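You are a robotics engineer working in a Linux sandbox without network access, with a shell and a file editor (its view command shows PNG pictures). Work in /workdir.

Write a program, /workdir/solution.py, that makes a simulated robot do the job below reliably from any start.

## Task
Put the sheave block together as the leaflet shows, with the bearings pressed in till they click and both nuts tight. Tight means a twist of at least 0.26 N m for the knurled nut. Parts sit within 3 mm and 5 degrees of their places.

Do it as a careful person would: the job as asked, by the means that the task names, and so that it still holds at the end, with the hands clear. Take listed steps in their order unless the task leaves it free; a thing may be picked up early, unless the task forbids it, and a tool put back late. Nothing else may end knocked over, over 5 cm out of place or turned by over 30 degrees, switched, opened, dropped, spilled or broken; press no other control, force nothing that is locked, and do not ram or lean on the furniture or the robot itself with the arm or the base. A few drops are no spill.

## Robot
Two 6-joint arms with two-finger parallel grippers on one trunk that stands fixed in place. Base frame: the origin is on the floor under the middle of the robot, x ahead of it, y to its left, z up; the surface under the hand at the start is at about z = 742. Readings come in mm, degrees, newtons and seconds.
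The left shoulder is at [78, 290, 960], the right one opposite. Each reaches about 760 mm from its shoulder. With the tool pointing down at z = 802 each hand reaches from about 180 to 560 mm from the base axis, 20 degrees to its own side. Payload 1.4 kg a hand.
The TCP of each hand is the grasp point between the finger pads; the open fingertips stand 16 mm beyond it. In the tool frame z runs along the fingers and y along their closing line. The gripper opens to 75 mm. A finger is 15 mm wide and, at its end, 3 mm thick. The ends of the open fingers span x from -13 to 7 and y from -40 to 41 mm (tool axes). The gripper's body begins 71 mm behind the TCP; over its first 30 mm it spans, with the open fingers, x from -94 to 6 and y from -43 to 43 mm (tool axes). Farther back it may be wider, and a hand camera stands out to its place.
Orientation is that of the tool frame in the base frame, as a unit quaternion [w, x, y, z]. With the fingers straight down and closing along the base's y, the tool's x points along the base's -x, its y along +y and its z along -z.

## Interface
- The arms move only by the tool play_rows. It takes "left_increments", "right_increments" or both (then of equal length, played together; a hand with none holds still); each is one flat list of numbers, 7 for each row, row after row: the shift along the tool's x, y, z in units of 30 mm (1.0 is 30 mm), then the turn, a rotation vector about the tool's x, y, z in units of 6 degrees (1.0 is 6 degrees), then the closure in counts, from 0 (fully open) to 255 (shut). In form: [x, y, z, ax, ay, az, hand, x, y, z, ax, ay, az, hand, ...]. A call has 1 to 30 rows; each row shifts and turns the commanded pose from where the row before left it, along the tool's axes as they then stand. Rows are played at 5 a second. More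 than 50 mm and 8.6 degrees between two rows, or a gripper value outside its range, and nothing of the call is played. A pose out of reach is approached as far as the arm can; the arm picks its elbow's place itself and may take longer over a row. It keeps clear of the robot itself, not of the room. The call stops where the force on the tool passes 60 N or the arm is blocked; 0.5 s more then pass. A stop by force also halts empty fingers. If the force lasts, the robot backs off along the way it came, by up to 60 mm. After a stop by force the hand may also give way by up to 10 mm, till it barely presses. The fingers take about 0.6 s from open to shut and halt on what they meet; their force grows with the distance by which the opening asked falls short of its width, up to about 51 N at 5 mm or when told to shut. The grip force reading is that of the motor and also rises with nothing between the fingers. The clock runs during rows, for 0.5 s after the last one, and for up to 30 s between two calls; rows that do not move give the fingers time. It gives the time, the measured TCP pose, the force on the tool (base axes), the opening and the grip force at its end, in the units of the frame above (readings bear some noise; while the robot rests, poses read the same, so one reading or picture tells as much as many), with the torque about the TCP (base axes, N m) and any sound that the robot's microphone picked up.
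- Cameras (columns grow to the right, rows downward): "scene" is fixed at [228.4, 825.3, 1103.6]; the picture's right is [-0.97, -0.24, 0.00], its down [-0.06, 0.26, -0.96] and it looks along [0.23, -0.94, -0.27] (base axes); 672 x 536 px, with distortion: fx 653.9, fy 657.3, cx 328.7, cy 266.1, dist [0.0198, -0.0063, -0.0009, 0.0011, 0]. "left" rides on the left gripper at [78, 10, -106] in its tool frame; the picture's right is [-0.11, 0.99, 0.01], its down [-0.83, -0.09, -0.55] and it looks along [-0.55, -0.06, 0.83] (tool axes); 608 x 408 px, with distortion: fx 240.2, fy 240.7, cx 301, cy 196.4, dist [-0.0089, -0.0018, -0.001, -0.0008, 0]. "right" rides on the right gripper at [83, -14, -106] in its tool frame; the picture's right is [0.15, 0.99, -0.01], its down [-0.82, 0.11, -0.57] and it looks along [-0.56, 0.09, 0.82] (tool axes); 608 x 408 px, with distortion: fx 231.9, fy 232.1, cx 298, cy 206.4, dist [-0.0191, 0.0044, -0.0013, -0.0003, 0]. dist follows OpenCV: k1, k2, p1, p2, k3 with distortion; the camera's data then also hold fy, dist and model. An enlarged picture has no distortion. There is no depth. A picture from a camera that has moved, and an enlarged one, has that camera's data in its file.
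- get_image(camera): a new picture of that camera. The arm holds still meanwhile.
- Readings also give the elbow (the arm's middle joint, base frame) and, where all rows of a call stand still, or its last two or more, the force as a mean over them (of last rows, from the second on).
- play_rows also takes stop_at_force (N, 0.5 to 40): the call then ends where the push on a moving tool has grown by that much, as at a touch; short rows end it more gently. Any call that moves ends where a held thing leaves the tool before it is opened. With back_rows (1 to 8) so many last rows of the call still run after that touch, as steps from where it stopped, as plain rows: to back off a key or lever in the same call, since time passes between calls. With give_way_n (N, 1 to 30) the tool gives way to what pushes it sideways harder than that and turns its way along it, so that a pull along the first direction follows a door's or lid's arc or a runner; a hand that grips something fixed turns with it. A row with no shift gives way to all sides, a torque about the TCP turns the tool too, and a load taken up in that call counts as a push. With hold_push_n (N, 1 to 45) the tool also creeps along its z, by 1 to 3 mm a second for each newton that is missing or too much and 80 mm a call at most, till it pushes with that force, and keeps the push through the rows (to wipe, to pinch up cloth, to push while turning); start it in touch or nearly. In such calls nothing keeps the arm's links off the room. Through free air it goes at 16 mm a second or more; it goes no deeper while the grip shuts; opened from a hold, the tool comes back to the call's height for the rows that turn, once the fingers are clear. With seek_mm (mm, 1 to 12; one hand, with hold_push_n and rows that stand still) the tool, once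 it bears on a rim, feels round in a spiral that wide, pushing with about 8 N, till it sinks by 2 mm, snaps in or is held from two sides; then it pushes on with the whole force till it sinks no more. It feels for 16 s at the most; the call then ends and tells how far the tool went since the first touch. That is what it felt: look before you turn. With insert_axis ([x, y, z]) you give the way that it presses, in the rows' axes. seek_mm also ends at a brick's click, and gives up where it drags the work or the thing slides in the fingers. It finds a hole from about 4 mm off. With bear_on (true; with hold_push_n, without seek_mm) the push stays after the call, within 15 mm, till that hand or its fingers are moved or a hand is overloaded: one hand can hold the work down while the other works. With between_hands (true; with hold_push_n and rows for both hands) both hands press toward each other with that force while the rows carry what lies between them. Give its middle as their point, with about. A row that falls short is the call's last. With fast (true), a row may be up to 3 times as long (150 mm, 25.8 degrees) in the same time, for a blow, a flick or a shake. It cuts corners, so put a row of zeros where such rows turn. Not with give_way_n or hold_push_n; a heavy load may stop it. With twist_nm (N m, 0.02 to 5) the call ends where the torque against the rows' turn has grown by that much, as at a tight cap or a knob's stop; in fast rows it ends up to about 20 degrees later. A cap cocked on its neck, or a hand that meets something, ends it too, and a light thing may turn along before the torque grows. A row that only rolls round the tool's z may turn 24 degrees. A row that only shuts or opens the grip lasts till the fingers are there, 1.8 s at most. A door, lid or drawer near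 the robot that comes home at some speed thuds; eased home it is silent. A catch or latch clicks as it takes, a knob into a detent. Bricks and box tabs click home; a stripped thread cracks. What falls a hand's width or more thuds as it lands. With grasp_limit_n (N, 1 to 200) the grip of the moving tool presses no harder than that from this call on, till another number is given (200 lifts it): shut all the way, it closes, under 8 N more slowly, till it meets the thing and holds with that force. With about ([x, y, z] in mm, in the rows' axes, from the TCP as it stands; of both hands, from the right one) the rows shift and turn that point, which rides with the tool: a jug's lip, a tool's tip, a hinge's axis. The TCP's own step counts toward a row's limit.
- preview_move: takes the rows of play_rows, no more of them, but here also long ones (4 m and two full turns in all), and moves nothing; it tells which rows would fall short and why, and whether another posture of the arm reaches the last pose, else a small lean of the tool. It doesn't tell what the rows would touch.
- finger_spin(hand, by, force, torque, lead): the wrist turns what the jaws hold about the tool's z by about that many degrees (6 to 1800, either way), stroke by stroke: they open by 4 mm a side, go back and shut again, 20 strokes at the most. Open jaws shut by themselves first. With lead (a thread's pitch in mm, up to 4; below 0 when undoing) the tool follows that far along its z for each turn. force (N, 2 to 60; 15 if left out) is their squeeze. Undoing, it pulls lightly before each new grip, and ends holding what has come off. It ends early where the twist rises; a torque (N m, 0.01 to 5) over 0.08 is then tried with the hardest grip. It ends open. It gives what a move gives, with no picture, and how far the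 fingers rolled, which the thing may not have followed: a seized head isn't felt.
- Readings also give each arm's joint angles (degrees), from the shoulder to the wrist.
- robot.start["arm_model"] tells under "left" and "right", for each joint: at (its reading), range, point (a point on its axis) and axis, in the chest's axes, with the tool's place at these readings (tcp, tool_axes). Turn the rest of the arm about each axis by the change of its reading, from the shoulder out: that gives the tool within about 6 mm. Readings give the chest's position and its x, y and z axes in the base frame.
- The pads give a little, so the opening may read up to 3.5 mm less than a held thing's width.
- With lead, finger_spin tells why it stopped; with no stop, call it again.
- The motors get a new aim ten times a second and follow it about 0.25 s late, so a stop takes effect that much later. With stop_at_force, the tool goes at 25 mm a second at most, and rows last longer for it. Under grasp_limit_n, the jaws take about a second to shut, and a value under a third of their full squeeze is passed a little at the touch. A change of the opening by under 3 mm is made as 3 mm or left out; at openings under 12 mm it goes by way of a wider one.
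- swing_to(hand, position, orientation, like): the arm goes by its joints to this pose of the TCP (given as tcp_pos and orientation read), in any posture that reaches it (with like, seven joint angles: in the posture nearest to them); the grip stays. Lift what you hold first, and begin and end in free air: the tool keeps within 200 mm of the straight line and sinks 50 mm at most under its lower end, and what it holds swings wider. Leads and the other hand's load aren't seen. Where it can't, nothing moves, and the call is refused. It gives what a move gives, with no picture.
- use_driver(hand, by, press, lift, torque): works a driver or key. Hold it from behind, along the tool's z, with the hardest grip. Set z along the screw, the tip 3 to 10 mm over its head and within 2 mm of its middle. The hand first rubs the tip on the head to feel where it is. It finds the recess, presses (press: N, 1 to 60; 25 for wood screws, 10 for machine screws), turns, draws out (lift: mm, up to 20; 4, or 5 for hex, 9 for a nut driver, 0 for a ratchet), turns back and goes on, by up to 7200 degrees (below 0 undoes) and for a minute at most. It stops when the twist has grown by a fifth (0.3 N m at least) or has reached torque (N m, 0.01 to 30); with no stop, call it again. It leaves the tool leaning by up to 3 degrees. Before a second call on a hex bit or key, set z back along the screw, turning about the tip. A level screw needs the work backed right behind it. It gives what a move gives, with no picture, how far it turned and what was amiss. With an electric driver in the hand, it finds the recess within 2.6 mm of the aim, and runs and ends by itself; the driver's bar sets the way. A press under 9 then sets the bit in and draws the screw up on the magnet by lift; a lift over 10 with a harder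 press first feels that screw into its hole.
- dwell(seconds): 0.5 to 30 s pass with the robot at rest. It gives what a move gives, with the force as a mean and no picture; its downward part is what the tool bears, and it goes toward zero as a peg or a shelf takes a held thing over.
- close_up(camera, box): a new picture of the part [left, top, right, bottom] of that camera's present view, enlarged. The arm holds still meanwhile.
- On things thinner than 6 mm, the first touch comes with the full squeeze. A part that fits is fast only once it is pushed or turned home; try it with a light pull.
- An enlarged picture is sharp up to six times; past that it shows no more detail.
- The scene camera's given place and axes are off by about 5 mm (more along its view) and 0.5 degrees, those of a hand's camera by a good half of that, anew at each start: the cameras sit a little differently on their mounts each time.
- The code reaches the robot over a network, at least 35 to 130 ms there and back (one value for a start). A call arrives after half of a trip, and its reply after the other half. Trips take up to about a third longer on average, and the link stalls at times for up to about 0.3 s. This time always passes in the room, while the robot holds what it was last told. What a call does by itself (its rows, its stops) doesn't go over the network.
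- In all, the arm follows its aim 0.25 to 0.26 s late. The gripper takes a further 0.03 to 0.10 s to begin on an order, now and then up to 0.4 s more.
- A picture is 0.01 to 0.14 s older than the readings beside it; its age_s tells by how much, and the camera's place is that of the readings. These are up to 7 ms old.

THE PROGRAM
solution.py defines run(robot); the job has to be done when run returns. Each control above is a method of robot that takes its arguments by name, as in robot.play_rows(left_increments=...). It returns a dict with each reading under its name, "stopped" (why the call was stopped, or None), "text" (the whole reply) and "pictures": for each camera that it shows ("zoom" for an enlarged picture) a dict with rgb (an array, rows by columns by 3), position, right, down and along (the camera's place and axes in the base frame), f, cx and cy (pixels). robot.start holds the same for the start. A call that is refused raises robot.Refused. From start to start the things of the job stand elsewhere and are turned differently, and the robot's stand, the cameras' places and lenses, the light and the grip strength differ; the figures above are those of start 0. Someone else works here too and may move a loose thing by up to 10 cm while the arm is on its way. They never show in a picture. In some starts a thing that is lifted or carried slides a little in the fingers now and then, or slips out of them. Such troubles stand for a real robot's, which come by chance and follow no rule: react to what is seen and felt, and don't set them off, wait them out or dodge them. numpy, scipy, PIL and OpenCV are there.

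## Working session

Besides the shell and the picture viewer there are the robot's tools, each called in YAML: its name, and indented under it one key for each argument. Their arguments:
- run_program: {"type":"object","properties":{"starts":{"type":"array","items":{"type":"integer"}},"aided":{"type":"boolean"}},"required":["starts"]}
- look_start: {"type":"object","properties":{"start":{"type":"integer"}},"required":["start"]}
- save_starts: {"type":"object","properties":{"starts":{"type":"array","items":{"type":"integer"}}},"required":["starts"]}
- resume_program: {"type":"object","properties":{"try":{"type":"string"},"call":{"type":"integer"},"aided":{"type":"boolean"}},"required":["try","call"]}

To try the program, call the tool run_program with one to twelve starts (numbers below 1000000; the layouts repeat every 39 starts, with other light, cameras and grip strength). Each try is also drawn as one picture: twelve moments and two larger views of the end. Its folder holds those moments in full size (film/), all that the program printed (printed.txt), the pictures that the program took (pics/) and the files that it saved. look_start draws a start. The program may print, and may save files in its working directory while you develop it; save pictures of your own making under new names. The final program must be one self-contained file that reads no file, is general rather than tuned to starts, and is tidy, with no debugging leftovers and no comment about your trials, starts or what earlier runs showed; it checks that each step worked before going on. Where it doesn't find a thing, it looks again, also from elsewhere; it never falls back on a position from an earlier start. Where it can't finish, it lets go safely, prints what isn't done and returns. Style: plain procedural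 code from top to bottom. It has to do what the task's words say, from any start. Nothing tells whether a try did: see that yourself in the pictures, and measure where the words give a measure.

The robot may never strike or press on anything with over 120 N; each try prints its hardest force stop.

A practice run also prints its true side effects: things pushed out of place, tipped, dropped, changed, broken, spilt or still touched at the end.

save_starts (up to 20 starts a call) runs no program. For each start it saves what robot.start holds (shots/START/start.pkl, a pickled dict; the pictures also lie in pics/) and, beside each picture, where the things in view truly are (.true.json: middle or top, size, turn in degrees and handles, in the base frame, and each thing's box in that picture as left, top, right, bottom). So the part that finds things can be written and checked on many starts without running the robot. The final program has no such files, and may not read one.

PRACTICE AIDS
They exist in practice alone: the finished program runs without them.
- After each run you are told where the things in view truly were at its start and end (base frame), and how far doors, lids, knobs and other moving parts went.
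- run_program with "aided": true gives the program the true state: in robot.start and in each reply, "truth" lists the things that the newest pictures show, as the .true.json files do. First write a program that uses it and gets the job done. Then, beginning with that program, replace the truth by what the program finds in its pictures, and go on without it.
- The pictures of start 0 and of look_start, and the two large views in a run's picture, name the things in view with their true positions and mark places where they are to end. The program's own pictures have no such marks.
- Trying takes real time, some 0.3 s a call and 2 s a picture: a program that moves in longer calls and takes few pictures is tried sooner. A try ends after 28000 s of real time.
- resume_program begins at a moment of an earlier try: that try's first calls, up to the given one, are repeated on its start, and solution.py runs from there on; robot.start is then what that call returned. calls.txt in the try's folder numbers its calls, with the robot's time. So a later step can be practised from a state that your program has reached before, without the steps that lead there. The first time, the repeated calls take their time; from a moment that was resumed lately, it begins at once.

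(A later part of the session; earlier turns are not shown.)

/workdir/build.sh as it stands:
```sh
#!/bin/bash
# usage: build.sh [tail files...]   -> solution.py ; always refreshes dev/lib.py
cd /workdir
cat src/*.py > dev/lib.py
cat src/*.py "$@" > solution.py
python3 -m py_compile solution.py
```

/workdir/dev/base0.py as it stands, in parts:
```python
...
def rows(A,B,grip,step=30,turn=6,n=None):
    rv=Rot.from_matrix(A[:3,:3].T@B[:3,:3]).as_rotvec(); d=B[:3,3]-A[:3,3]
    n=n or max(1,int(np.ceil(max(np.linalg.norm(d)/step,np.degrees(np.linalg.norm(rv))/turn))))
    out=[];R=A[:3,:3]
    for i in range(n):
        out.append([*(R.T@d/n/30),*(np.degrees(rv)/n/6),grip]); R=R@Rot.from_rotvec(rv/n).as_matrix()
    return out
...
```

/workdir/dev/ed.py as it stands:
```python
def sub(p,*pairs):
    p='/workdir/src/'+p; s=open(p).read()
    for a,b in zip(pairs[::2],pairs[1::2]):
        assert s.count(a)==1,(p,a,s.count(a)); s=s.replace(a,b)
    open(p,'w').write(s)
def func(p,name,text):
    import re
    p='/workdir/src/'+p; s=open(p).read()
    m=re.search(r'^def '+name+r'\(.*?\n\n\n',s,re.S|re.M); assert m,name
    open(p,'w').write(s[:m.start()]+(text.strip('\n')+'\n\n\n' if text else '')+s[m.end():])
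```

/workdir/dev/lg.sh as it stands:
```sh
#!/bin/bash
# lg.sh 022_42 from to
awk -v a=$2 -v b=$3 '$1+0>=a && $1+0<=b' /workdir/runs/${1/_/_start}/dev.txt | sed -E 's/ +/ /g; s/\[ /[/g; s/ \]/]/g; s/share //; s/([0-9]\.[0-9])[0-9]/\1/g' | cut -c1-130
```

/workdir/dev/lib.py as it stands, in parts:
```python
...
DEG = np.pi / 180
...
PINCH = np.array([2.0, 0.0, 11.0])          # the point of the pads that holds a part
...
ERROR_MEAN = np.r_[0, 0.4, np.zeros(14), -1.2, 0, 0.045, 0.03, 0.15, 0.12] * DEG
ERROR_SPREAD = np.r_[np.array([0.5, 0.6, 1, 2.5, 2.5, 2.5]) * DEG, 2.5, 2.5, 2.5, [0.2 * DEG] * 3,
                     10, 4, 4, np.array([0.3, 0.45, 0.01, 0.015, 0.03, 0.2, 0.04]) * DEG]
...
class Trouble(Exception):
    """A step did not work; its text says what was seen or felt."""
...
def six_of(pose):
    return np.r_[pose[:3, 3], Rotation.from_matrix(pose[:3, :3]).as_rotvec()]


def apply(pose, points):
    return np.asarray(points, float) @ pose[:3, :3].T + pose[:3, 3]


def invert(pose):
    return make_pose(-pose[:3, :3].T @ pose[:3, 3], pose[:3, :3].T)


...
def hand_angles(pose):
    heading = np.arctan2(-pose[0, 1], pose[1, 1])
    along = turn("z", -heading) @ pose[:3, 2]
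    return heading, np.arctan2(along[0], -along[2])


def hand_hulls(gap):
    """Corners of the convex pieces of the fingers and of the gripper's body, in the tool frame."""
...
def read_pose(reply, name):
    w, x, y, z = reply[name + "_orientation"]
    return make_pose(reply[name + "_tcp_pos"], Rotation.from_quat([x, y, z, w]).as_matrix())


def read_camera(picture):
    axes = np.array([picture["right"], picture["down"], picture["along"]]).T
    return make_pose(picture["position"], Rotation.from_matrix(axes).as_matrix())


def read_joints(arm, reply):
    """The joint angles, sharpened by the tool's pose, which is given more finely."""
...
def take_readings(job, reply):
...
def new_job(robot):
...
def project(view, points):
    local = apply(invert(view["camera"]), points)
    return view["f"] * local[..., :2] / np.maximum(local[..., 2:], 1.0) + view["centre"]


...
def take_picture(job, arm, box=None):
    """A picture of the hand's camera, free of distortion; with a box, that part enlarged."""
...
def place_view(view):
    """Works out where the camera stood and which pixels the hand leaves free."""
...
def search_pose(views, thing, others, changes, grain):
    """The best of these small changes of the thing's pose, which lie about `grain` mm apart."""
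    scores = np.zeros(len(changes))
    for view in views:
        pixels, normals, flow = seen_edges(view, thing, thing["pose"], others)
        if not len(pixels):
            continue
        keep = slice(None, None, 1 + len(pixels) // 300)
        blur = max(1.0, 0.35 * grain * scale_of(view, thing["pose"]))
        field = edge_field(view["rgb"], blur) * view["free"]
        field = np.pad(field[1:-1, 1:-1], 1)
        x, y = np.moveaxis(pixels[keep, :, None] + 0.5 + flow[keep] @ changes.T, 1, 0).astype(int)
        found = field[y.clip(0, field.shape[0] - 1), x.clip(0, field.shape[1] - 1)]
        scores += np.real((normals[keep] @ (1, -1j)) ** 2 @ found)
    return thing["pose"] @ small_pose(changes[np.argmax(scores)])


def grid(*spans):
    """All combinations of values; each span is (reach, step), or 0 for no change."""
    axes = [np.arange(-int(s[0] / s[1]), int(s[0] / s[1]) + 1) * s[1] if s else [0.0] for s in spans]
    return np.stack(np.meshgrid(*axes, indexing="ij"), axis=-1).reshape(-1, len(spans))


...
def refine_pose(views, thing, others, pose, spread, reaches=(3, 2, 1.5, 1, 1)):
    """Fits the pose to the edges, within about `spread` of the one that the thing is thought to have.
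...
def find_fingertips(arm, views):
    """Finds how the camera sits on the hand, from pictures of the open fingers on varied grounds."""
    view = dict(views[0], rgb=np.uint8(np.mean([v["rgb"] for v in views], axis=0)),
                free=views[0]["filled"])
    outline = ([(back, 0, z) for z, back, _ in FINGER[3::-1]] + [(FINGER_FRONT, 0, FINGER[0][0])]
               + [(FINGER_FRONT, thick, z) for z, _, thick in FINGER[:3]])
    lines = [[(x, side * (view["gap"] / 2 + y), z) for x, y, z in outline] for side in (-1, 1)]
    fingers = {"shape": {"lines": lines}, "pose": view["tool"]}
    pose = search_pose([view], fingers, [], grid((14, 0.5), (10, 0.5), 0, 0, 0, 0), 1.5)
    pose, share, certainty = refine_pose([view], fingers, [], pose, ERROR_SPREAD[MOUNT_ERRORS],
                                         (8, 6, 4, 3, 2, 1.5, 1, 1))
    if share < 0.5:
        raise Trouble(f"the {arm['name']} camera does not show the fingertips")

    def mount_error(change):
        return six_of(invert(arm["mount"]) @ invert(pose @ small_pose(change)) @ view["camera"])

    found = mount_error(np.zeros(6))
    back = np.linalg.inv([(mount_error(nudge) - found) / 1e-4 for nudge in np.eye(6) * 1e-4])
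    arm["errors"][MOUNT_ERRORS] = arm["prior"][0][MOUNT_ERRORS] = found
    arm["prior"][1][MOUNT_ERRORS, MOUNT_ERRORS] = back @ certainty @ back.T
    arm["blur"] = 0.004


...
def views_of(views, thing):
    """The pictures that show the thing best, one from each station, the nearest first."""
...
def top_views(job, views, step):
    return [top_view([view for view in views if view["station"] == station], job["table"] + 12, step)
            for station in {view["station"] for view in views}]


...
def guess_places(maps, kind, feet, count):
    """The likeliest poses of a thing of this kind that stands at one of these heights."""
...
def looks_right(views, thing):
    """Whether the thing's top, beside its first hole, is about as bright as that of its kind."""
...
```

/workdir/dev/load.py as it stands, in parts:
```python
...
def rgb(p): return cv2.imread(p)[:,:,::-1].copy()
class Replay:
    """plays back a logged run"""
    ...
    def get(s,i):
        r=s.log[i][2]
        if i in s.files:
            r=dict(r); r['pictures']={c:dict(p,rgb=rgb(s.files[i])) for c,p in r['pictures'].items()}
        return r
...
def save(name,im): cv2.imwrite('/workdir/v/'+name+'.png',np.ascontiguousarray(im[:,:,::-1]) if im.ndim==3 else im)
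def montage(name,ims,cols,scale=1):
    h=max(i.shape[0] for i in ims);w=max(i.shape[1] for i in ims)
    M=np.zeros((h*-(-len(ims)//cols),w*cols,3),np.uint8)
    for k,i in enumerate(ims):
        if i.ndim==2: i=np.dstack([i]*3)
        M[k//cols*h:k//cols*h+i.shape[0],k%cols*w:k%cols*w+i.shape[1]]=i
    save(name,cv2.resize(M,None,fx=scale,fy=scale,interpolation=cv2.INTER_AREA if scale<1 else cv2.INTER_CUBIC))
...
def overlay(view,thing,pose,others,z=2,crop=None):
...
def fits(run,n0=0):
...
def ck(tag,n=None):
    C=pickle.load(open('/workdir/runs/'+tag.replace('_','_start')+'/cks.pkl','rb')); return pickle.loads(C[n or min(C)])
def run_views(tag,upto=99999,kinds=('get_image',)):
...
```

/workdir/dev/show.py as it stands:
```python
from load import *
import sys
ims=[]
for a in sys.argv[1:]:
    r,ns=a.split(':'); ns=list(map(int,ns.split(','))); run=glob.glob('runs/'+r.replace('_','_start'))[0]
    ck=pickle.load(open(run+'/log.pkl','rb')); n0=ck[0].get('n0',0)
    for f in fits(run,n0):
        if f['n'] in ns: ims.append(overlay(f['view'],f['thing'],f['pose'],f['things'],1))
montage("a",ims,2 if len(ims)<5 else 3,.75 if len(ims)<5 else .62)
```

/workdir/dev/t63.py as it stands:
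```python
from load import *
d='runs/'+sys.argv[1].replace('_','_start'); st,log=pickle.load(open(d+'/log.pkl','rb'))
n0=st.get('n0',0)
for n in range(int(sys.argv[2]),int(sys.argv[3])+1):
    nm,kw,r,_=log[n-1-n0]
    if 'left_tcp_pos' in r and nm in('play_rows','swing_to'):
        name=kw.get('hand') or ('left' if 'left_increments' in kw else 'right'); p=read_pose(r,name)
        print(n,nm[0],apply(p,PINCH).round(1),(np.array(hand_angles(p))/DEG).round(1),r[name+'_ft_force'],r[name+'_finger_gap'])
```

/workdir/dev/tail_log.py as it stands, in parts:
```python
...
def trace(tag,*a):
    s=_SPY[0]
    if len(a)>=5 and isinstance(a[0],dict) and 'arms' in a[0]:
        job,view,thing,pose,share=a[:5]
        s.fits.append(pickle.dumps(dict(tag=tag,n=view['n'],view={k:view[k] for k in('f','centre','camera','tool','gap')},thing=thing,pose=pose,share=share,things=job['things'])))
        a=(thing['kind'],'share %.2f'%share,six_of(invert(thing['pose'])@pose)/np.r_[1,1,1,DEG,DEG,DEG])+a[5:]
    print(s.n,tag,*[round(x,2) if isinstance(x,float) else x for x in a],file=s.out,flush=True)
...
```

View /workdir/v/a.png

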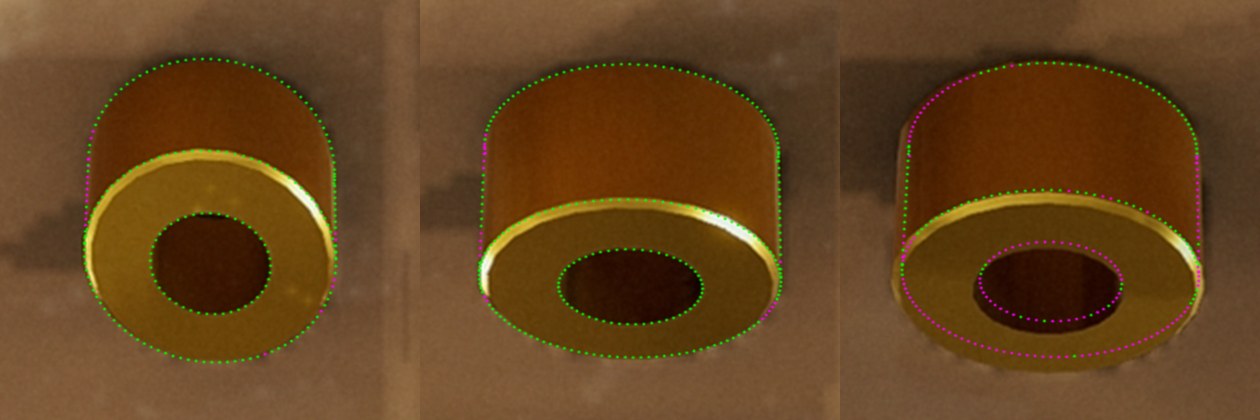

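```bash
cd /workdir && cat > dev/t65.py <<'E'
from load import *
F={f['n']:f for f in fits('runs/027_start211')}
f=F[342]; v,t=f['view'],f['thing']
p=search_pose([v],t,[],grid((16,1),(2,1),(16,1),0,0,0),1); g=dict(t,pose=p)
p,sh,_=refine_pose([v],g,[],p,[10,10,10,.1,.3,.1],(5,3,2,1.5,1,1)); print(sh,six_of(invert(t['pose'])@p)/np.r_[1,1,1,DEG,DEG,DEG])
for n in (144,146,334,336,352,354):
    f=F[n]; v=f['view']; g=dict(f['thing'],pose=f['pose']); p,sh,_=refine_pose([v],g,[],g['pose'],[20,20,5,.002,.002,.1],(5,3,2,1.5,1,1)); print(n,p[:3,3],'%.2f'%sh,apply(v['tool'],PINCH),np.array(hand_angles(v['tool']))/DEG)
for a in ck('027_211')['arms']: print(a['errors']/np.r_[[DEG]*6,1,1,1,[DEG]*3,1,1,1,[DEG]*7])
E
python3 dev/t65.py; python3 dev/t63.py 027_211 335 341
```

```text
0.8537084196478649 [-3.7   1.92 15.74 -0.62 -2.23 -0.  ]
144 [ 635.   -361.63  736.66] 0.87 [ 635.32 -360.98  834.63] [-5.9  30.77]
146 [ 634.55 -361.58  735.88] 0.91 [ 634.11 -362.63  761.82] [-6.1  31.08]
334 [ 638.65 -368.24  741.78] 0.88 [ 626.21 -353.64  833.98] [24.57 26.06]
336 [ 637.9  -368.65  742.55] 0.90 [ 640.47 -367.6   760.09] [24.05 26.27]
352 [ 637.88 -360.87  740.72] 0.88 [ 643.44 -366.44  831.68] [-36.43  30.83]
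354 [ 641.5  -360.45  737.01] 0.89 [ 636.97 -362.54  757.35] [-36.8   30.54]
[ 0.04  0.43  0.44 -1.29 -0.41  0.24  2.77 -0.67 -1.04  0.11 -0.03 -0.17  4.93  1.37  3.03  0.01 -1.45  0.    0.05  0.03  0.28  0.11]
[ 0.08  0.9  -1.07 -2.63 -1.3  -2.51  3.22 -1.97 -2.06  0.33 -0.03  0.08 -4.93 -1.37 -3.39  0.16 -0.97  0.    0.02  0.01 -0.35  0.07]
335 p [ 630.6 -364.4  757.6] [26.6 23.8] [0.6, 0.5, 0.4] 30.0
337 p [ 633.8 -362.7  745.7] [26.3 23.6] [-7.9, 2.0, 1.5] 30.0
338 p [ 633.8 -362.   747.4] [26.6 23.6] [3.4, -0.4, -1.4] 30.0
339 p [ 634.1 -362.6  746.1] [26.5 23.7] [-4.7, 0.4, -0.4] 30.0
340 p [ 637.8 -363.2  755.7] [26.7 24.4] [-5.2, 1.1, 0.4] 17.0
341 p [ 618.1 -359.6  840.1] [26.8 24. ] [1.0, 0.0, -2.1] 17.0
```

```bash
cd /workdir && cat > dev/t66.py <<'E'
from load import *
for d in sorted(glob.glob('runs/027_start*')):
    st,log=pickle.load(open(d+'/log.pkl','rb')); M={n:invert(read_pose(st,n))@read_camera(st['pictures'][n]) for n in('left','right')}; last=st; D=[];G=[]
    for i,(nm,kw,r,_) in enumerate(log):
        if nm in('close_up','get_image'):
            n=kw['camera']; c=read_camera(list(r['pictures'].values())[0]); D.append((np.linalg.norm((c@invert(M[n])-read_pose(last,n))[:3,3]),i+1))
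        else:
            n='left' if 'left_increments' in kw else 'right'; rows=np.reshape(kw.get(n+'_increments',[]),(-1,7))
            if len(rows)==3 and rows[0,6]>rows[1,6]: G.append((read_pose(r,n)-read_pose(last,n))[:3,3])
            last=r
    print(d[-3:],[(round(a,1),b) for a,b in sorted(D)[-3:]],np.std(G,0),np.abs(G).max(0),[(a['lag']/DEG).round(2).tolist() for a in ck('027_'+d[-3:],max(pickle.load(open(d+'/cks.pkl','rb'))))['arms']])
print(list(log[-4][2].keys())[:30] if 0 else [k for k in [l for l in log if l[0]=='close_up'][0][2]])
E
python3 dev/t66.py | sed 's/np.float64//g'
```

```text
198 [((1.5), 1126), ((1.7), 243), ((2.1), 398)] [0.73 0.44 0.92] [2.  1.5 2.1] [[0.31, 0.91, 0.76, 0.66, 0.35, 0.35], [0.28, 0.65, 0.56, 0.42, 0.26, 0.26]]
199 [((0.8), 594), ((0.8), 595), ((1.7), 327)] [0.52 1.09 1.52] [1.3 3.7 5.6] [[0.29, 0.51, 0.54, 0.46, 0.4, 0.4], [0.31, 0.78, 0.5, 0.4, 0.36, 0.3]]
202 [((1.2), 1192), ((1.3), 1193), ((1.4), 1194)] [0.49 0.7  1.34] [1.6 1.8 5.6] [[0.27, 0.74, 0.64, 0.42, 0.26, 0.29], [0.28, 0.86, 0.78, 0.38, 0.36, 0.39]]
208 [((1.1), 375), ((1.3), 393), ((2.3), 520)] [0.28 0.46 0.48] [0.7 1.1 1.2] [[0.29, 0.8, 0.6, 0.43, 0.34, 0.32], [0.21, 0.78, 0.69, 0.54, 0.4, 0.37]]
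211 [((1.1), 354), ((1.4), 277), ((1.5), 425)] [0.27 0.39 0.48] [0.9 1.5 1.1] [[0.21, 0.84, 0.53, 0.3, 0.38, 0.37], [0.24, 0.74, 0.37, 0.39, 0.3, 0.37]]
213 [((0.9), 310), ((0.9), 773), ((0.9), 774)] [0.39 0.78 0.36] [1.1 2.  1.3] [[0.24, 0.6, 0.54, 0.36, 0.37, 0.33], [0.24, 0.83, 0.52, 0.32, 0.43, 0.39]]
224 [((1.3), 46), ((1.9), 533), ((3.1), 534)] [0.43 0.53 0.5 ] [1.  1.2 1.4] [[0.18, 0.77, 0.56, 0.42, 0.4, 0.35], [0.25, 0.93, 0.47, 0.52, 0.43, 0.34]]
233 [((1.1), 657), ((1.1), 656), ((1.4), 494)] [0.43 0.57 0.5 ] [1.5 1.8 1.4] [[0.21, 0.79, 0.54, 0.36, 0.35, 0.22], [0.18, 0.82, 0.54, 0.3, 0.4, 0.43]]
['stopped', 'text', '2.61 times; it has an f, cx and cy of its own', 'pictures']
```

```bash
cd /workdir && cat > dev/t67.py <<'E'
from load import *
for tag in sys.argv[1:]:
    c=ck(tag); o={'l':'','r':''}; st,log=pickle.load(open('runs/'+tag.replace('_','_start')+'/log.pkl','rb'))
    for f in fits('runs/'+tag.replace('_','_start')):
        t=f['thing']
        if f['tag']=='look' and t['kind'] not in('plate','cover') and f['share']>.45:
            v=f['view']; g=dict(t,pose=f['pose']); p,sh,_=refine_pose([v],g,[],g['pose'],[20,20,5,.002,.002,.1],(5,3,2,1.5,1,1))
            o[log[f['n']-1][1]['camera'][0]]+=' %s%d:%.1f'%(t['kind'][:2],f['n'],p[2,3]-c['table']-t['rest']) if v['gap']>74 else '/%.1f'%(p[2,3]-c['table']-t['rest'])
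    print(tag,o)
E
python3 dev/t67.py 027_211 027_233; cat > dev/tail_exp.py <<'E'
def run(robot):
    ims=[]; box=[200.,160.,380.,281.]
    def pic(): ims.append(robot.close_up(camera='right',box=box)['pictures']['zoom']['rgb'])
    pic()
    r=robot.play_rows(right_increments=[0,0,0,0,0,0,255]*2,grasp_limit_n=25); print(r['right_finger_gap']); pic()
    cv2.imwrite('exp.png',np.hstack(ims)[:,:,::-1])
E
./build.sh dev/tail_exp.py
```

```text
027_211 {'l': ' sp156:0.1/0.3 sp311:-0.4/0.5 ro399:-0.9/-0.5 wa471:0.1/-0.6 wa492:0.1/-0.3 nu708:0.5/0.3', 'r': ' sp122:-1.0/-1.4 sp144:-1.7/-2.5 sh189:-0.7/-2.2 sh210:-1.2/-3.0 be232:-1.3/-1.7 be269:-1.5/-1.7 sp334:3.4/4.2 sp352:2.3/-1.4 pi375:-0.7/-0.7 ro423:-2.2/-1.5 nu545:-1.4/-2.1'}
027_233 {'l': ' sp144:-1.1/-0.4 sp434:-0.4/-0.3 pi468:0.7/0.6 ro519:-1.0/-0.6 wa577:-0.7/-1.1 wa597:-0.3/-1.8', 'r': ' sp122:-1.7/-2.1 sh166:-2.8/-2.1 sh187:-2.2/-3.1 sh249:-2.2/-2.6 be270:-1.4 be328:-1.6/-2.0 be375:-2.0/-2.1 sp411:-1.8/-2.1 ro492:-1.5/-1.4'}
```

resume_program:
  try: "027_start211"
  call: 149

```text
start 211: the program ran to its end; ended at 186 s after 3 calls; force stops 0; side effects: the hand isn't clear of tp low0; picture: runs/029_start211/film.png
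truly, at the start (base frame, mm): pulley wall plate middle [538.0, -49.0, 772.0], turned -88.0 degrees; cover plate middle [417.0, -43.0, 750.0], turned -115.0 degrees; steel pillar middle [426.0, 175.0, 759.0], turned 60.0 degrees; brass spacer middle [628.0, -359.0, 741.0], turned 167.0 degrees; brass spacer middle [411.0, 84.0, 741.0], turned 65.0 degrees; pulley sheave middle [422.0, -177.0, 745.0], turned 32.0 degrees; keeper roller middle [509.0, 284.0, 758.0], turned -108.0 degrees; thick washer middle [535.0, 213.0, 754.0], turned -79.0 degrees; brass spacer middle [501.0, 137.0, 741.0], turned 34.0 degrees; brass spacer middle [394.0, 276.0, 741.0], turned 7.0 degrees; pulley sheave middle [422.0, -313.0, 745.0], turned 159.0 degrees; keeper roller middle [487.0, 97.0, 758.0], turned -180.0 degrees; thick washer middle [551.0, 154.0, 754.0], turned -98.0 degrees; flanged bearing middle [496.0, -492.0, 744.0], turned -129.0 degrees; knurled nut middle [465.0, 205.0, 743.0], turned 47.0 degrees; flanged bearing middle [632.0, -260.0, 744.0], turned -1.0 degrees
truly, at the end (base frame, mm): pulley wall plate middle [538.0, -49.0, 772.0], turned -88.0 degrees; cover plate middle [417.0, -43.0, 750.0], turned -115.0 degrees; steel pillar middle [426.0, 175.0, 759.0], turned 60.0 degrees; brass spacer middle [637.0, -364.0, 741.0], turned 164.0 degrees; brass spacer middle [540.0, -103.0, 747.0], turned 35.0 degrees; pulley sheave middle [422.0, -177.0, 745.0], turned 32.0 degrees; keeper roller middle [509.0, 284.0, 758.0], turned -108.0 degrees; thick washer middle [535.0, 213.0, 754.0], turned -79.0 degrees; brass spacer middle [501.0, 137.0, 741.0], turned 34.0 degrees; brass spacer middle [394.0, 276.0, 741.0], turned 7.0 degrees; pulley sheave middle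 [422.0, -313.0, 745.0], turned 159.0 degrees; keeper roller middle [487.0, 97.0, 758.0], turned -180.0 degrees; thick washer middle [551.0, 154.0, 754.0], turned -98.0 degrees; flanged bearing middle [496.0, -492.0, 744.0], turned -129.0 degrees; knurled nut middle [465.0, 205.0, 743.0], turned 47.0 degrees; flanged bearing middle [632.0, -260.0, 744.0], turned -1.0 degrees
0.0
```

View /workdir/runs/029_start211/exp.png

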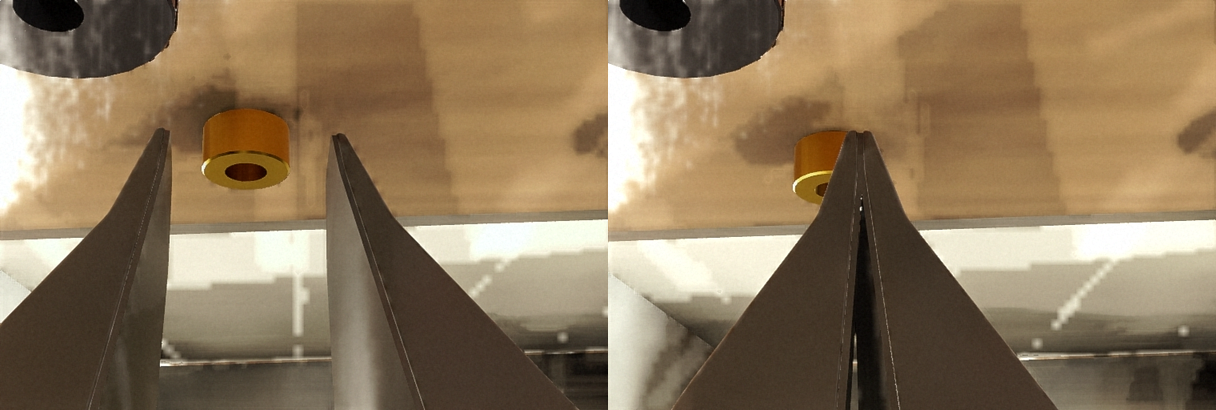

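```bash
cd /workdir && ls runs/029_start211/pics | tail -4; cat > dev/t68.py <<'E'
from load import *
import json
F={f['n']:f for f in fits('runs/027_start211')}; c=ck('027_211'); arm=c['arms'][1]; st,log=pickle.load(open('runs/027_start211/log.pkl','rb'))
fn=sorted(glob.glob('runs/029_start211/pics/*zoom*.png'))[0]; j=json.load(open(fn[:-4]+'.json')); print(j)
v=dict(rgb=rgb(fn),f=j['f'],centre=np.array([j['cx'],j['cy']])-.5,arm=arm,q=read_joints(arm,log[148][2]),play=0*arm['play'],gap=31.4); v['filled']=np.ones(v['rgb'].shape[:2],np.uint8); place_view(v)
t=dict(F[146]['thing'],pose=F[146]['pose']); p=search_pose([v],t,[],grid((12,1),(4,1),(8,1),0,0,0),1)
p,sh,_=refine_pose([v],dict(t,pose=p),[],p,[20,20,9,.002,.002,.1],(5,3,2,1.5,1,1)); print(p[:3,3],sh,apply(v['tool'],PINCH),apply(invert(v['camera']),p[:3,3]),apply(invert(v['camera'])@v['tool'],[7,0,16]))
im=overlay(v,t,p,[],2)
for h in hand_hulls(31.4)[1:]:
    for q in project(v,apply(v['tool'],h)): cv2.circle(im,tuple(np.int32(q*2+1)),2,(0,255,255),-1)
save('a',im[150:550,200:800])
E
python3 dev/t68.py; grep -E "held|shut" runs/027_start211/dev.txt | grep -A1 shut | grep held | sed -E 's/ +/ /g;s/share//' | cut -c1-42 | tr '\n' ';'
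```

```text
172_zoom.json
172_zoom.png
174_zoom.json
174_zoom.png
{'position': [501.1, -355.6, 811.1], 'right': [-0.0492, 0.9985, 0.0235], 'down': [0.4702, 0.0024, 0.8826], 'along': [0.8812, 0.0544, -0.4696], 'f': 695.0, 'cx': 301.7, 'cy': 179.5, 'age_s': 0.039}
[ 635.07 -359.48  735.82] 0.8229978496495348 [ 633.56 -360.17  744.84] [-11.69 -10.53 146.48] [-12.15  -9.9  142.66]
129 held spacer  0.85 [ 1.92 1.71 0.06 0.0;162 held spacer  0.90 [-0.41 0.13 0.48 -0.;196 held sheave  0.73 [ 0.98 1.6 -0.27 -0.;217 held sheave  0.68 [-0.86 1.84 0.69 0. ;238 held bearing  0.74 [ 0.46 1.74 -0.4 -0;277 held bearing  0.75 [ 2.85 2. 0.31 0.45;317 held spacer  0.92 [ 0.24 0.04 -0.21 -0;342 held spacer  0.30 [ 3.68 2.05 0.51 -0.;360 held spacer  0.91 [ 0.42 1.71 -0.95 0.;383 held pillar  0.67 [-0.13 1.29 0.52 -0.;406 held roller  0.87 [ 0.01 0.05 0.2 0.27;431 held roller  0.88 [-0.3 1.97 0.13 -0.0;454 held cover  0.83 [ 1.16 1.71 -0.56 0.0;478 held washer  0.93 [ 0.34 -0.06 0.34 -0;498 held washer  0.95 [-1.41 0.09 0.34 0.0;551 held nut  0.84 [ 1.03 1.76 -0.18 0.22 ;715 held nut  0.79 [-0.66 0.19 0.54 0. 0.5;
```

View /workdir/v/a.png

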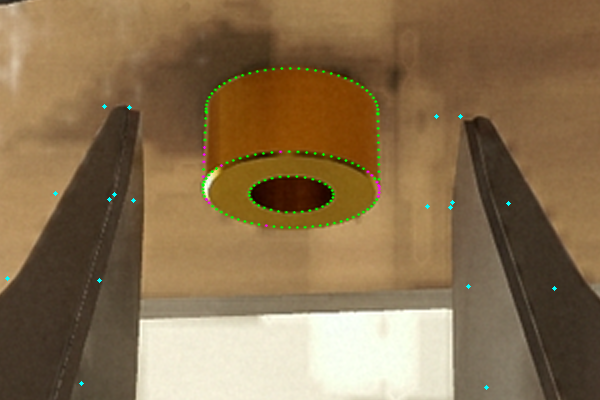

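```bash
cd /workdir && cat > dev/t69.py <<'E'
from load import *
import re,os
def tips_of(d):
    R=Replay(d); job=new_job(R); arms={a['name']:a for a in job['arms']}; tips={'left':[],'right':[]}; last=min(pickle.load(open(d+'/cks.pkl','rb')))
    while R.n<last:
        n,kw,r,dt=R.log[R.n]
        if n=='close_up' and abs(kw['box'][2]-kw['box'][0]-228)>1e-6: tips[kw['camera']].append(take_picture(job,arms[kw['camera']],kw['box']))
        else:
            R.n+=1
            if 'left_tcp_pos' in r: take_readings(job,r)
    Y={'left':[],'right':[]}; prev=''
    for l in open(d+'/dev.txt'):
        w=l.split()
        if len(w)>2 and w[1]=='held' and prev=='shut': Y[R.log[int(w[0])-1][1]['camera']].append(float(l.split('[')[1].split()[1]))
        prev=w[1] if len(w)>1 else ''
    return [(arms[k],tips[k],np.median(Y[k]) if Y[k] else np.nan) for k in arms]
if __name__=='__main__':
    ims=[]
    for d in sorted(glob.glob('runs/027_start*')+glob.glob('runs/025_start*')+['runs/026_start86']):
        for a,T,y in tips_of(d):
            find_fingertips(a,T); print(d[-3:],a['name'],'y %.1f'%y,a['errors'][6:9],end=' | ')
            if abs(y)>.9:
                v=dict(T[0],rgb=np.uint8(np.mean([v['rgb'] for v in T],0))); place_view(v); im=np.uint8(255*(v['rgb']/255)**.6)
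                for h in hand_hulls(75)[1:]:
                    for q in project(v,apply(v['tool'],h)): cv2.circle(im,tuple(np.int32(q+.5)),1,(0,255,255),-1)
                ims.append(im[100:400])
        print()
    montage('a',ims[:4],2)
E
python3 dev/t69.py
```

```text
116 left y -0.0 [ 1.47 -1.62 -3.31] | 116 right y -0.1 [ 0.34 -1.6  -2.57] | 
t43 left y nan [-1.78  0.25  2.34] | t43 right y 0.1 [ 2.21 -3.36 -0.89] | 
t86 left y -0.0 [ 5.67  2.57 -0.94] | t86 right y 0.1 [-1.86 -2.74 -2.97] | 
198 left y 2.2 [ 3.34 -4.78 -5.96] | 198 right y 0.1 [ 1.81 -3.24  0.98] | 
199 left y nan [ 1.7   2.06 -2.42] | 199 right y -0.0 [ 2.69 -3.72  2.14] | 
202 left y -0.1 [ 3.91 -0.89 -2.23] | 202 right y 0.0 [-1.44 -2.55 -3.66] | 
208 left y -0.1 [ 3.37  0.17 -0.87] | 208 right y -0.0 [-1.16 -2.53 -4.92] | 
211 left y 0.1 [ 2.79 -0.84 -0.91] | 211 right y 1.7 [ 3.87 -2.09 -4.83] | 
213 left y -0.1 [-0.84 -3.47 -4.01] | 213 right y 0.0 [ 1.1  -2.63 -4.36] | 
224 left y -0.1 [ 1.7  -3.81  0.07] | 224 right y -0.1 [-1.59  0.55  3.61] | 
233 left y 0.0 [ 1.81  2.8  -2.28] | 233 right y 1.1 [ 1.85 -2.79 -4.15] | 
```

View /workdir/v/a.png

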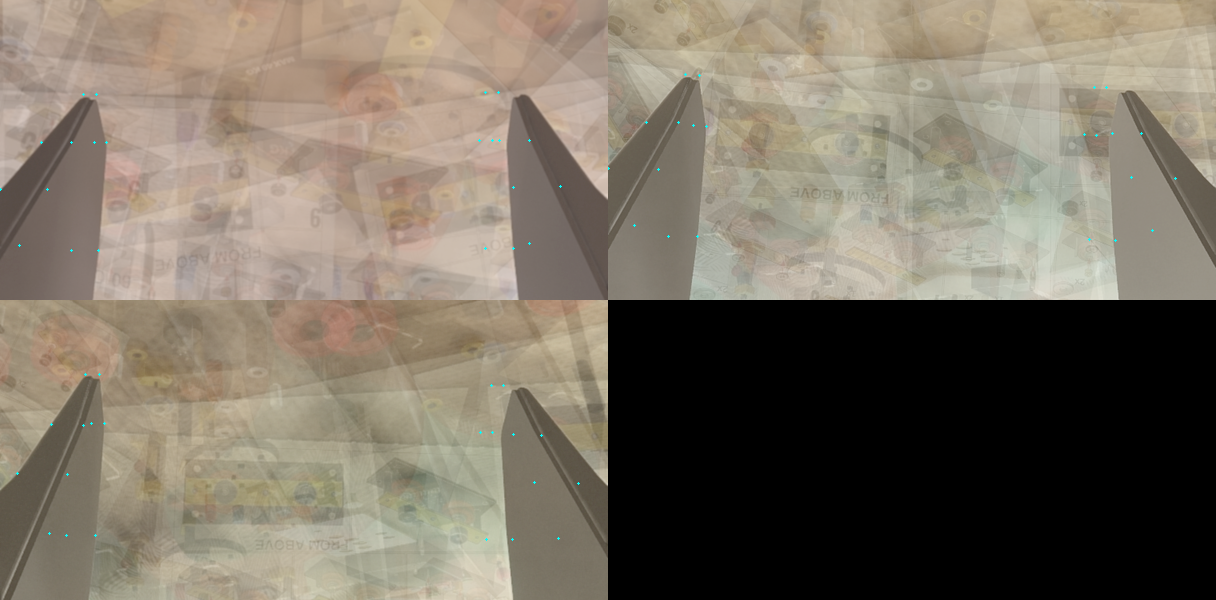

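```bash
cd /workdir && python3 - <<'E'
import sys; sys.path.insert(0,'dev')
from ed import *
sub('40_calib.py','''    pose = search_pose([view], fingers, [], grid((14, 0.5), (10, 0.5), 0, 0, 0, 0), 1.5)
''','''    shifts = grid((11, 0.7), (11, 0.7), (21, 1.5)) @ arm["mount"][:3, :3].T
    pose = search_pose([view], fingers, [], np.c_[shifts, 0 * shifts], 1.5)
''','''    if share < 0.5:
        raise Trouble(f"the {arm['name']} camera''','''    trace("tips", share)  #D
    if share < 0.5:
        raise Trouble(f"the {arm['name']} camera''')
sub('10_core.py','* DEG, 2.5, 2.5, 2.5, [0.2 * DEG] * 3','* DEG, 4, 2.5, 5, [0.2 * DEG] * 3')
sub('30_edges.py','''        x, y = np.moveaxis(pixels[keep, :, None] + 0.5 + flow[keep] @ changes.T, 1, 0).astype(int)
        found = field[y.clip(0, field.shape[0] - 1), x.clip(0, field.shape[1] - 1)]
        scores += np.real((normals[keep] @ (1, -1j)) ** 2 @ found)
''','''        for pixel, normal, slope in zip(pixels[keep], normals[keep], flow[keep]):
            x, y = (pixel[:, None] + 0.5 + slope @ changes.T).astype(int)
            found = field[y.clip(0, field.shape[0] - 1), x.clip(0, field.shape[1] - 1)]
            scores += np.real((normal @ (1, -1j)) ** 2 * found)
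''')
E
./build.sh; cat > dev/t70.py <<'E'
from t69 import *
import lib,time
S=[]; lib.trace=lambda *a: S.append(a[1]); E=[]
for d in sorted(glob.glob('runs/027_start*')+glob.glob('runs/025_start*')+['runs/026_start86']+glob.glob('runs/022_start*')):
    for a,T,y in tips_of(d):
        t=time.time(); find_fingertips(a,T); print(d[-3:],a['name'][0],'%.2f'%S[-1],a['errors'][8].round(1),end=' | '); E.append(a['errors'][6:12]/np.r_[1,1,1,DEG,DEG,DEG])
print(time.time()-t,np.mean(E,0),np.std(E,0),np.abs(E).max(0))
E
python3 dev/t70.py
```

```text
t42 l 0.90 -0.2 | t42 r 0.92 6.2 | t44 l 0.85 -4.8 | t44 r 0.92 -2.8 | t45 l 0.93 -1.6 | t45 r 0.92 6.6 | t51 l 0.93 -1.3 | t51 r 0.93 -5.2 | t57 l 0.93 1.2 | t57 r 0.86 0.3 | t68 l 0.89 -3.6 | t68 r 0.90 -9.3 | t74 l 0.90 -4.7 | t74 r 0.92 2.8 | t77 l 0.86 -0.8 | t77 r 0.91 -5.7 | 116 l 0.94 -3.3 | 116 r 0.89 -2.6 | t43 l 0.94 2.4 | t43 r 0.94 -0.9 | t86 l 0.94 -0.9 | t86 r 0.92 -3.0 | 198 l 0.94 4.4 | 198 r 0.90 1.0 | 199 l 0.95 -2.4 | 199 r 0.94 2.2 | 202 l 0.91 -2.2 | 202 r 0.92 -3.7 | 208 l 0.94 -0.9 | 208 r 0.93 -4.9 | 211 l 0.94 -0.9 | 211 r 0.90 4.4 | 213 l 0.92 -4.0 | 213 r 0.88 -4.4 | 224 l 0.93 0.1 | 224 r 0.92 3.6 | 233 l 0.94 -2.3 | 233 r 0.93 3.9 | 0.0919959545135498 [ 0.8  -1.7  -0.99  0.04  0.02  0.03] [1.94 2.09 3.51 0.02 0.05 0.09] [5.67 5.83 9.29 0.07 0.13 0.28]
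```

```bash
cd /workdir && grep -n "shifts\|share < " src/40_calib.py && dev/lg.sh 027_198 694 700 && dev/lg.sh 027_224 256 272 && python3 dev/show.py 027_198:698 027_224:271
```

```text
10:    shifts = grid((11, 0.7), (11, 0.7), (21, 1.5)) @ arm["mount"][:3, :3].T
11:    pose = search_pose([view], fingers, [], np.c_[shifts, 0 * shifts], 1.5)
15:    if share < 0.5:
694 held washer 0.9 [4.1 2.0 0.6 -0.0 -0.1 -0.]
697 look plate 0.1 [-3.5 3.7 -0.6 -0.0 0.0 1.7]
698 look plate 0.3 [-3.0 13.3 0.1 0.2 -0.0 3.0]
698 TROUBLE the plate is not where it was
256 CHECKPOINT bearing t=320 real=400 mb=259 cpu=46
256 drag right 31.0 [-20. -34.6 0.]
259 look plate 0.7 [-0.8 0.0 -1.4 -0.2 -0.4 0.0]
260 settle [-2.3 0.7 -2.3]
261 settle [-0.4 0.7 -1.2]
263 [-9.5 -6.9 0.] [10.0, 9.0, 0.0]
264 [-17.2 -12.2 -0.] [5.0, 8.7, -0.3]
265 [-22.5 -16.9 -0.] [8.8, 9.3, 0.2]
266 [-28.4 -22.1 -0.] [5.0, 9.4, -1.2]
267 [-34.9 -28.3 -0.] [4.2, 8.3, 0.1]
270 look plate 0.1 [4.8 4.4 0.1 -0.0 0.1 2.8]
271 look plate 0.2 [7.3 -13.2 0.6 -0.3 0.2 5.1]
271 TROUBLE the plate is not where it was
```

View /workdir/v/a.png

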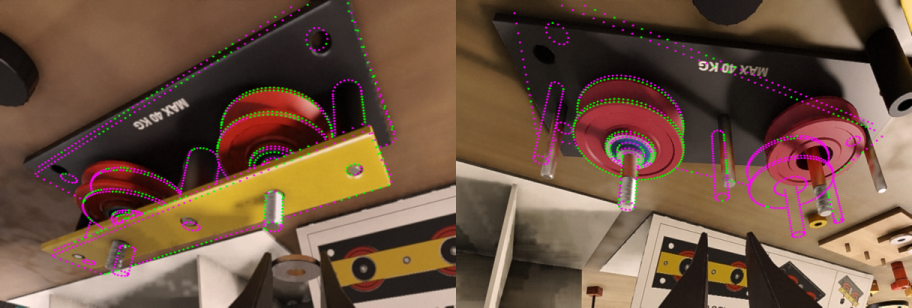

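```bash
cd /workdir && python3 dev/t63.py 027_224 261 269; for s in 202 208 213 233; do n=$(grep " drag " runs/027_start$s/dev.txt | cut -d' ' -f1); dev/lg.sh 027_$s $n $((n+15)) | grep -E "drag|look plate" | tr '\n' ';'; echo; done; dev/lg.sh 027_224 119 256 | grep -E "look plate" | awk '{print $1,$5,$6,$10}' | tr '\n' ';'; echo; dev/lg.sh 027_198 672 696 | cut -c1-80; python3 dev/t63.py 027_198 680 690
```

```text
261 p [589.5 -65.  759.7] [22.6 31.4] [2.6, 1.4, -0.4] 21.6
262 p [589.8 -65.6 759.6] [22.3 31.3] [-1.2, -1.2, 0.0] 7.6
263 p [580.2 -72.4 760. ] [25.1 35.8] [10.0, 9.0, 0.0] 7.6
264 p [572.4 -77.7 759.4] [26.4 35.3] [5.0, 8.7, -0.3] 7.6
265 p [567.1 -82.5 759.5] [27. 35.] [8.8, 9.3, 0.2] 7.6
266 p [561.2 -87.7 759.2] [27.5 34.9] [5.0, 9.4, -1.2] 7.6
267 p [554.7 -94.  759. ] [27.7 34.4] [4.2, 8.3, 0.1] 7.6
268 p [555.  -92.8 759.3] [27.9 34.6] [2.7, 0.6, -1.2] 19.6
269 p [553.5 -95.  831.8] [27.8 34.5] [1.5, 0.5, -2.5] 19.6
119 drag right 20.0 [-28.2 -28.2 0.];122 look plate 0.7 [0.2 0.7 -0.4 0.0 0.0 0.0];131 look plate 0.5 [0.2 -0.0 0.4 -0.2 -0.1 4.3];
329 drag left 36.0 [-14.1 -14.1 0.];333 look plate 0.6 [-0.3 -0.4 -0.7 0.0 -0.0 -0.2];343 look plate 0.6 [0.1 -0.3 0.2 -0.0 -0.0 -0.8];
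356 drag left 31.0 [-10. -17.3 0.];360 look plate 0.6 [-1.5 -0.5 -0.2 -0.3 -0.1 -0.1];369 look plate 0.7 [0.5 -1.2 0.3 -0.1 0.1 -1.2];
452 drag left 36.0 [-10.6 -10.6 0.];455 look plate 0.7 [-0.4 0.0 -0.6 0.1 0.0 -0.1];465 look plate 0.6 [1.7 -0.8 0.2 0.1 -0.0 -1.8];
133 [0.6 0.2 0.1];141 [-0.3 -0.2 -0.1];154 [0.6 -0.1 0.1];162 [-0.0 -0.2 -0.1];176 [-0.2 0.5 0.0];184 [-0.0 -0.5 0.0];199 [0.4 0.5 -0.1];206 [-0.1 -0.3 -0.0];219 [-1.6 0.1 -0.1];223 [1.5 0.6 0.0];230 [-0.1 -0.0 0.];239 [-0.3 0. -0.0];243 [0.5 -0.1 -0.];
674 look plate 0.6 [-0.9 2.9 0.1 0.1 0.0 -0.0]
676 look plate 0.6 [1.5 -7.3 1.4 -0.3 -0.5 0.4]
677 held cover 0.7 [-0.1 -0.3 -0.0 0.1 0.0 -0.2]
679 peck [-0.4 -0.6 -11.6] [-0.2 -0.2 -0.5]
680 lower 52 [0.1 -0.9 54.5] [4.9 0.0 -0.4]
683 look plate 0.7 [0.5 -1.0 1.3 0.1 0.3 -0.3]
684 seat cover 0.9 [-0.0 -0.1 0.6 -0.0 0.4 0.2]
684 seat cover 0.9 [-0.0 -0.1 -2.9 -0.0 0.4 0.2]
684 CHECKPOINT washer t=830 real=1038 mb=257 cpu=80
684 plan left 3.2 [31. -6.5 -17.8] 0
687 look washer 0.7 [0.0 2.1 0.1 -0.0 -0.0 0.]
689 look washer 0.8 [0.5 -0.3 -1.3 0.0 0.0 0.]
690 settle [-2.1 0.3 -2.8]
691 settle [-0.6 -0.1 0.3]
692 shut 21.4 22.6
694 held washer 0.9 [4.1 2.0 0.6 -0.0 -0.1 -0.]
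680 p [574.8 -23.6 809.5] [-83.6  46. ] [4.2, -2.6, -0.4] 33.3
681 p [573.4 -23.4 808.3] [-83.5  45.6] [-1.6, 1.1, -0.1] 46.4
682 p [573.8 -21.4 848.9] [-83.4  45.7] [-0.9, -1.4, -1.7] 46.4
685 p [505.8 242.  843.9] [-7.3 34.2] [4.0, -1.1, 0.3] 74.9
686 s [505.6 242.3 844.8] [-7.3 34.2] [2.8, -0.9, -0.6] 74.9
688 p [506.2 243.9 780.1] [-7.5 34.1] [-0.2, -0.1, 1.8] 35.8
690 p [506.7 244.2 764.7] [-7.4 34.6] [-3.2, 0.4, 2.3] 35.8
```

```bash
cd /workdir && cat > dev/t71.py <<'E'
import glob,sys,numpy as np,re
S={}
for d in sorted(sum((glob.glob('/workdir/runs/%s_start*'%a) for a in sys.argv[1:]),[])):
    k=0
    for l in open(d+'/dev.txt'):
        w=l.split()
        if len(w)<3: continue
        if w[1]=='shut': k=0
        if w[1]=='held':
            k+=1; v=np.array(l.split('[')[1].split(']')[0].split(),float)
            if k<=2: S.setdefault(w[2],[]).append(float(w[4]))
            if k==2 and (abs(v[:3]).max()>.8 or abs(v[3:]).max()>1.5) or k==1 and (abs(v[[0,2]]).max()>2.5 or abs(v[3:]).max()>2.5): print(d[14:],w[0],k,w[2],w[4],v.round(1))
for k,v in S.items(): print(k,len(v),np.percentile(v,[0,5,25,50]).round(2))
E
python3 dev/t71.py 022 025 026 027
```

```text
022_start45 290 1 spacer 0.84 [ 3.6 -2.4 -0.  -0.  -0.5  0. ]
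022_start77 200 2 sheave 0.68 [ 2.6  0.   0.4  0.   0.3 -0. ]
025_start116 258 1 sheave 0.64 [ 4.  -0.1 -0.2  0.1  0.3 -0. ]
025_start116 702 2 cover 0.32 [-3.7  1.  -0.6  0.   0.8 -0.1]
025_start43 345 2 sheave 0.57 [-0.9 -0.3  0.3 -0.3  0.3  0. ]
026_start86 651 1 washer 0.86 [ 3.5 -0.1  0.3 -0.   0.5 -0. ]
027_start198 276 1 bearing 0.78 [ 3.9  2.3 -0.2 -0.1 -0.5 -0. ]
027_start198 694 1 washer 0.93 [ 4.2  2.   0.6 -0.1 -0.1 -0. ]
027_start198 1011 2 nut 0.89 [-1.  -0.1  0.5 -0.   1.3 -0. ]
027_start199 237 2 sheave 0.67 [-0.9  0.   0.4 -0.1  0.4 -0. ]
027_start199 476 1 washer 0.80 [ 3.3  0.  -0.   0.  -0.8 -0. ]
027_start199 480 2 washer 0.87 [-0.2 -0.   0.4  0.   1.7  0. ]
027_start202 405 1 roller 0.88 [ 3.2 -0.1  0.9 -0.2  0.2 -0. ]
027_start208 193 1 sheave 0.66 [ 3.2  0.1 -0.4  0.   0.4  0. ]
027_start211 277 1 bearing 0.75 [ 2.8  2.   0.3  0.4  0.8 -0. ]
027_start211 342 1 spacer 0.30 [ 3.7  2.   0.5 -0.1  1.1 -0. ]
027_start213 176 1 sheave 0.66 [ 3.1 -0.1 -0.1  0.   0.5  0. ]
027_start213 203 2 sheave 0.60 [ 1.   0.1 -0.5  0.  -0.5  0. ]
027_start224 410 2 spacer 0.92 [-1.  -0.2  0.1 -0.1  0.8  0. ]
027_start224 505 2 cover 0.83 [ 1.  -0.1  0.2 -0.   0.   0.1]
027_start224 526 2 washer 0.94 [-1.2  0.1  0.4  0.   0.2 -0. ]
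027_start224 761 2 nut 0.89 [ 0.7 -0.  -0.3 -0.  -1.7  0. ]
027_start233 255 1 sheave 0.67 [ 3.2  1.1 -0.3  0.   0.1 -0. ]
spacer 139 [0.3  0.84 0.89 0.92]
sheave 72 [0.49 0.59 0.62 0.67]
bearing 66 [0.71 0.74 0.79 0.81]
pillar 28 [0.67 0.69 0.81 0.87]
roller 55 [0.81 0.86 0.88 0.91]
cover 44 [0.32 0.6  0.76 0.79]
washer 48 [0.55 0.72 0.82 0.86]
nut 38 [0.72 0.76 0.84 0.89]
```

```bash
cd /workdir && cat >> dev/load.py <<'E'
def resurvey(tag,c,first,upto):
    _,V=run_views(tag,upto,('tile',)); job=ck(tag,c); T=[v for v in V if v['n']>first]
    for k,v in enumerate(T): v['station']=k//6
    job['views']=T; return job
E
cat > dev/t72.py <<'E'
from load import *
import lib
for tag,c,a,b in (('027_202',471,485,540),('027_233',594,669,725)):
    job=resurvey(tag,c,a,b); P=job['plate']; maps=top_views(job,job['views'],3.0); print(len(job['views']),P['pose'][:3,3])
    print([(g['pose']-P['pose'])[:2,3].round().tolist() for g in guess_places(maps,'plate',[job['table']],10)])
    vs=views_of(job['views'],P)[:5]; p=refine_pose(vs,P,[],P['pose'],[5,5,2,1e-4,1e-4,.05],(6,4,3,2,2))[0]; g=dict(P,pose=p)
    print((p-P['pose'])[:3,3],[round(refine_pose([v],g,[],p,[1,1]+[1e-4]*4,(2,1.5,1))[1],2) for v in vs],looks_right(vs,g),g['value'])
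E
python3 dev/t72.py | sed 's/np.float64//g'
```

```text
37 [ 500.66 -100.1   732.17]
[[-22.0, 1.0], [23.0, 523.0], [-94.0, 607.0], [260.0, -95.0], [-85.0, 703.0], [-100.0, 514.0], [-91.0, 655.0], [-109.0, 391.0], [242.0, -437.0], [-103.0, 478.0]]
[-1.01  0.24 -0.2 ] [(0.69), (0.72), (0.73), (0.74), (0.7)] False 237.0
38 [549.73 -27.94 742.03]
[[-11.0, -8.0], [-101.0, 580.0], [289.0, -377.0], [-179.0, 736.0], [262.0, -38.0], [-134.0, 40.0], [-110.0, -338.0], [-179.0, 772.0], [-131.0, -17.0], [-23.0, -68.0]]
[-1.15 -0.1  -0.09] [(0.68), (0.69), (0.68), (0.68), (0.69)] True 48.0
```

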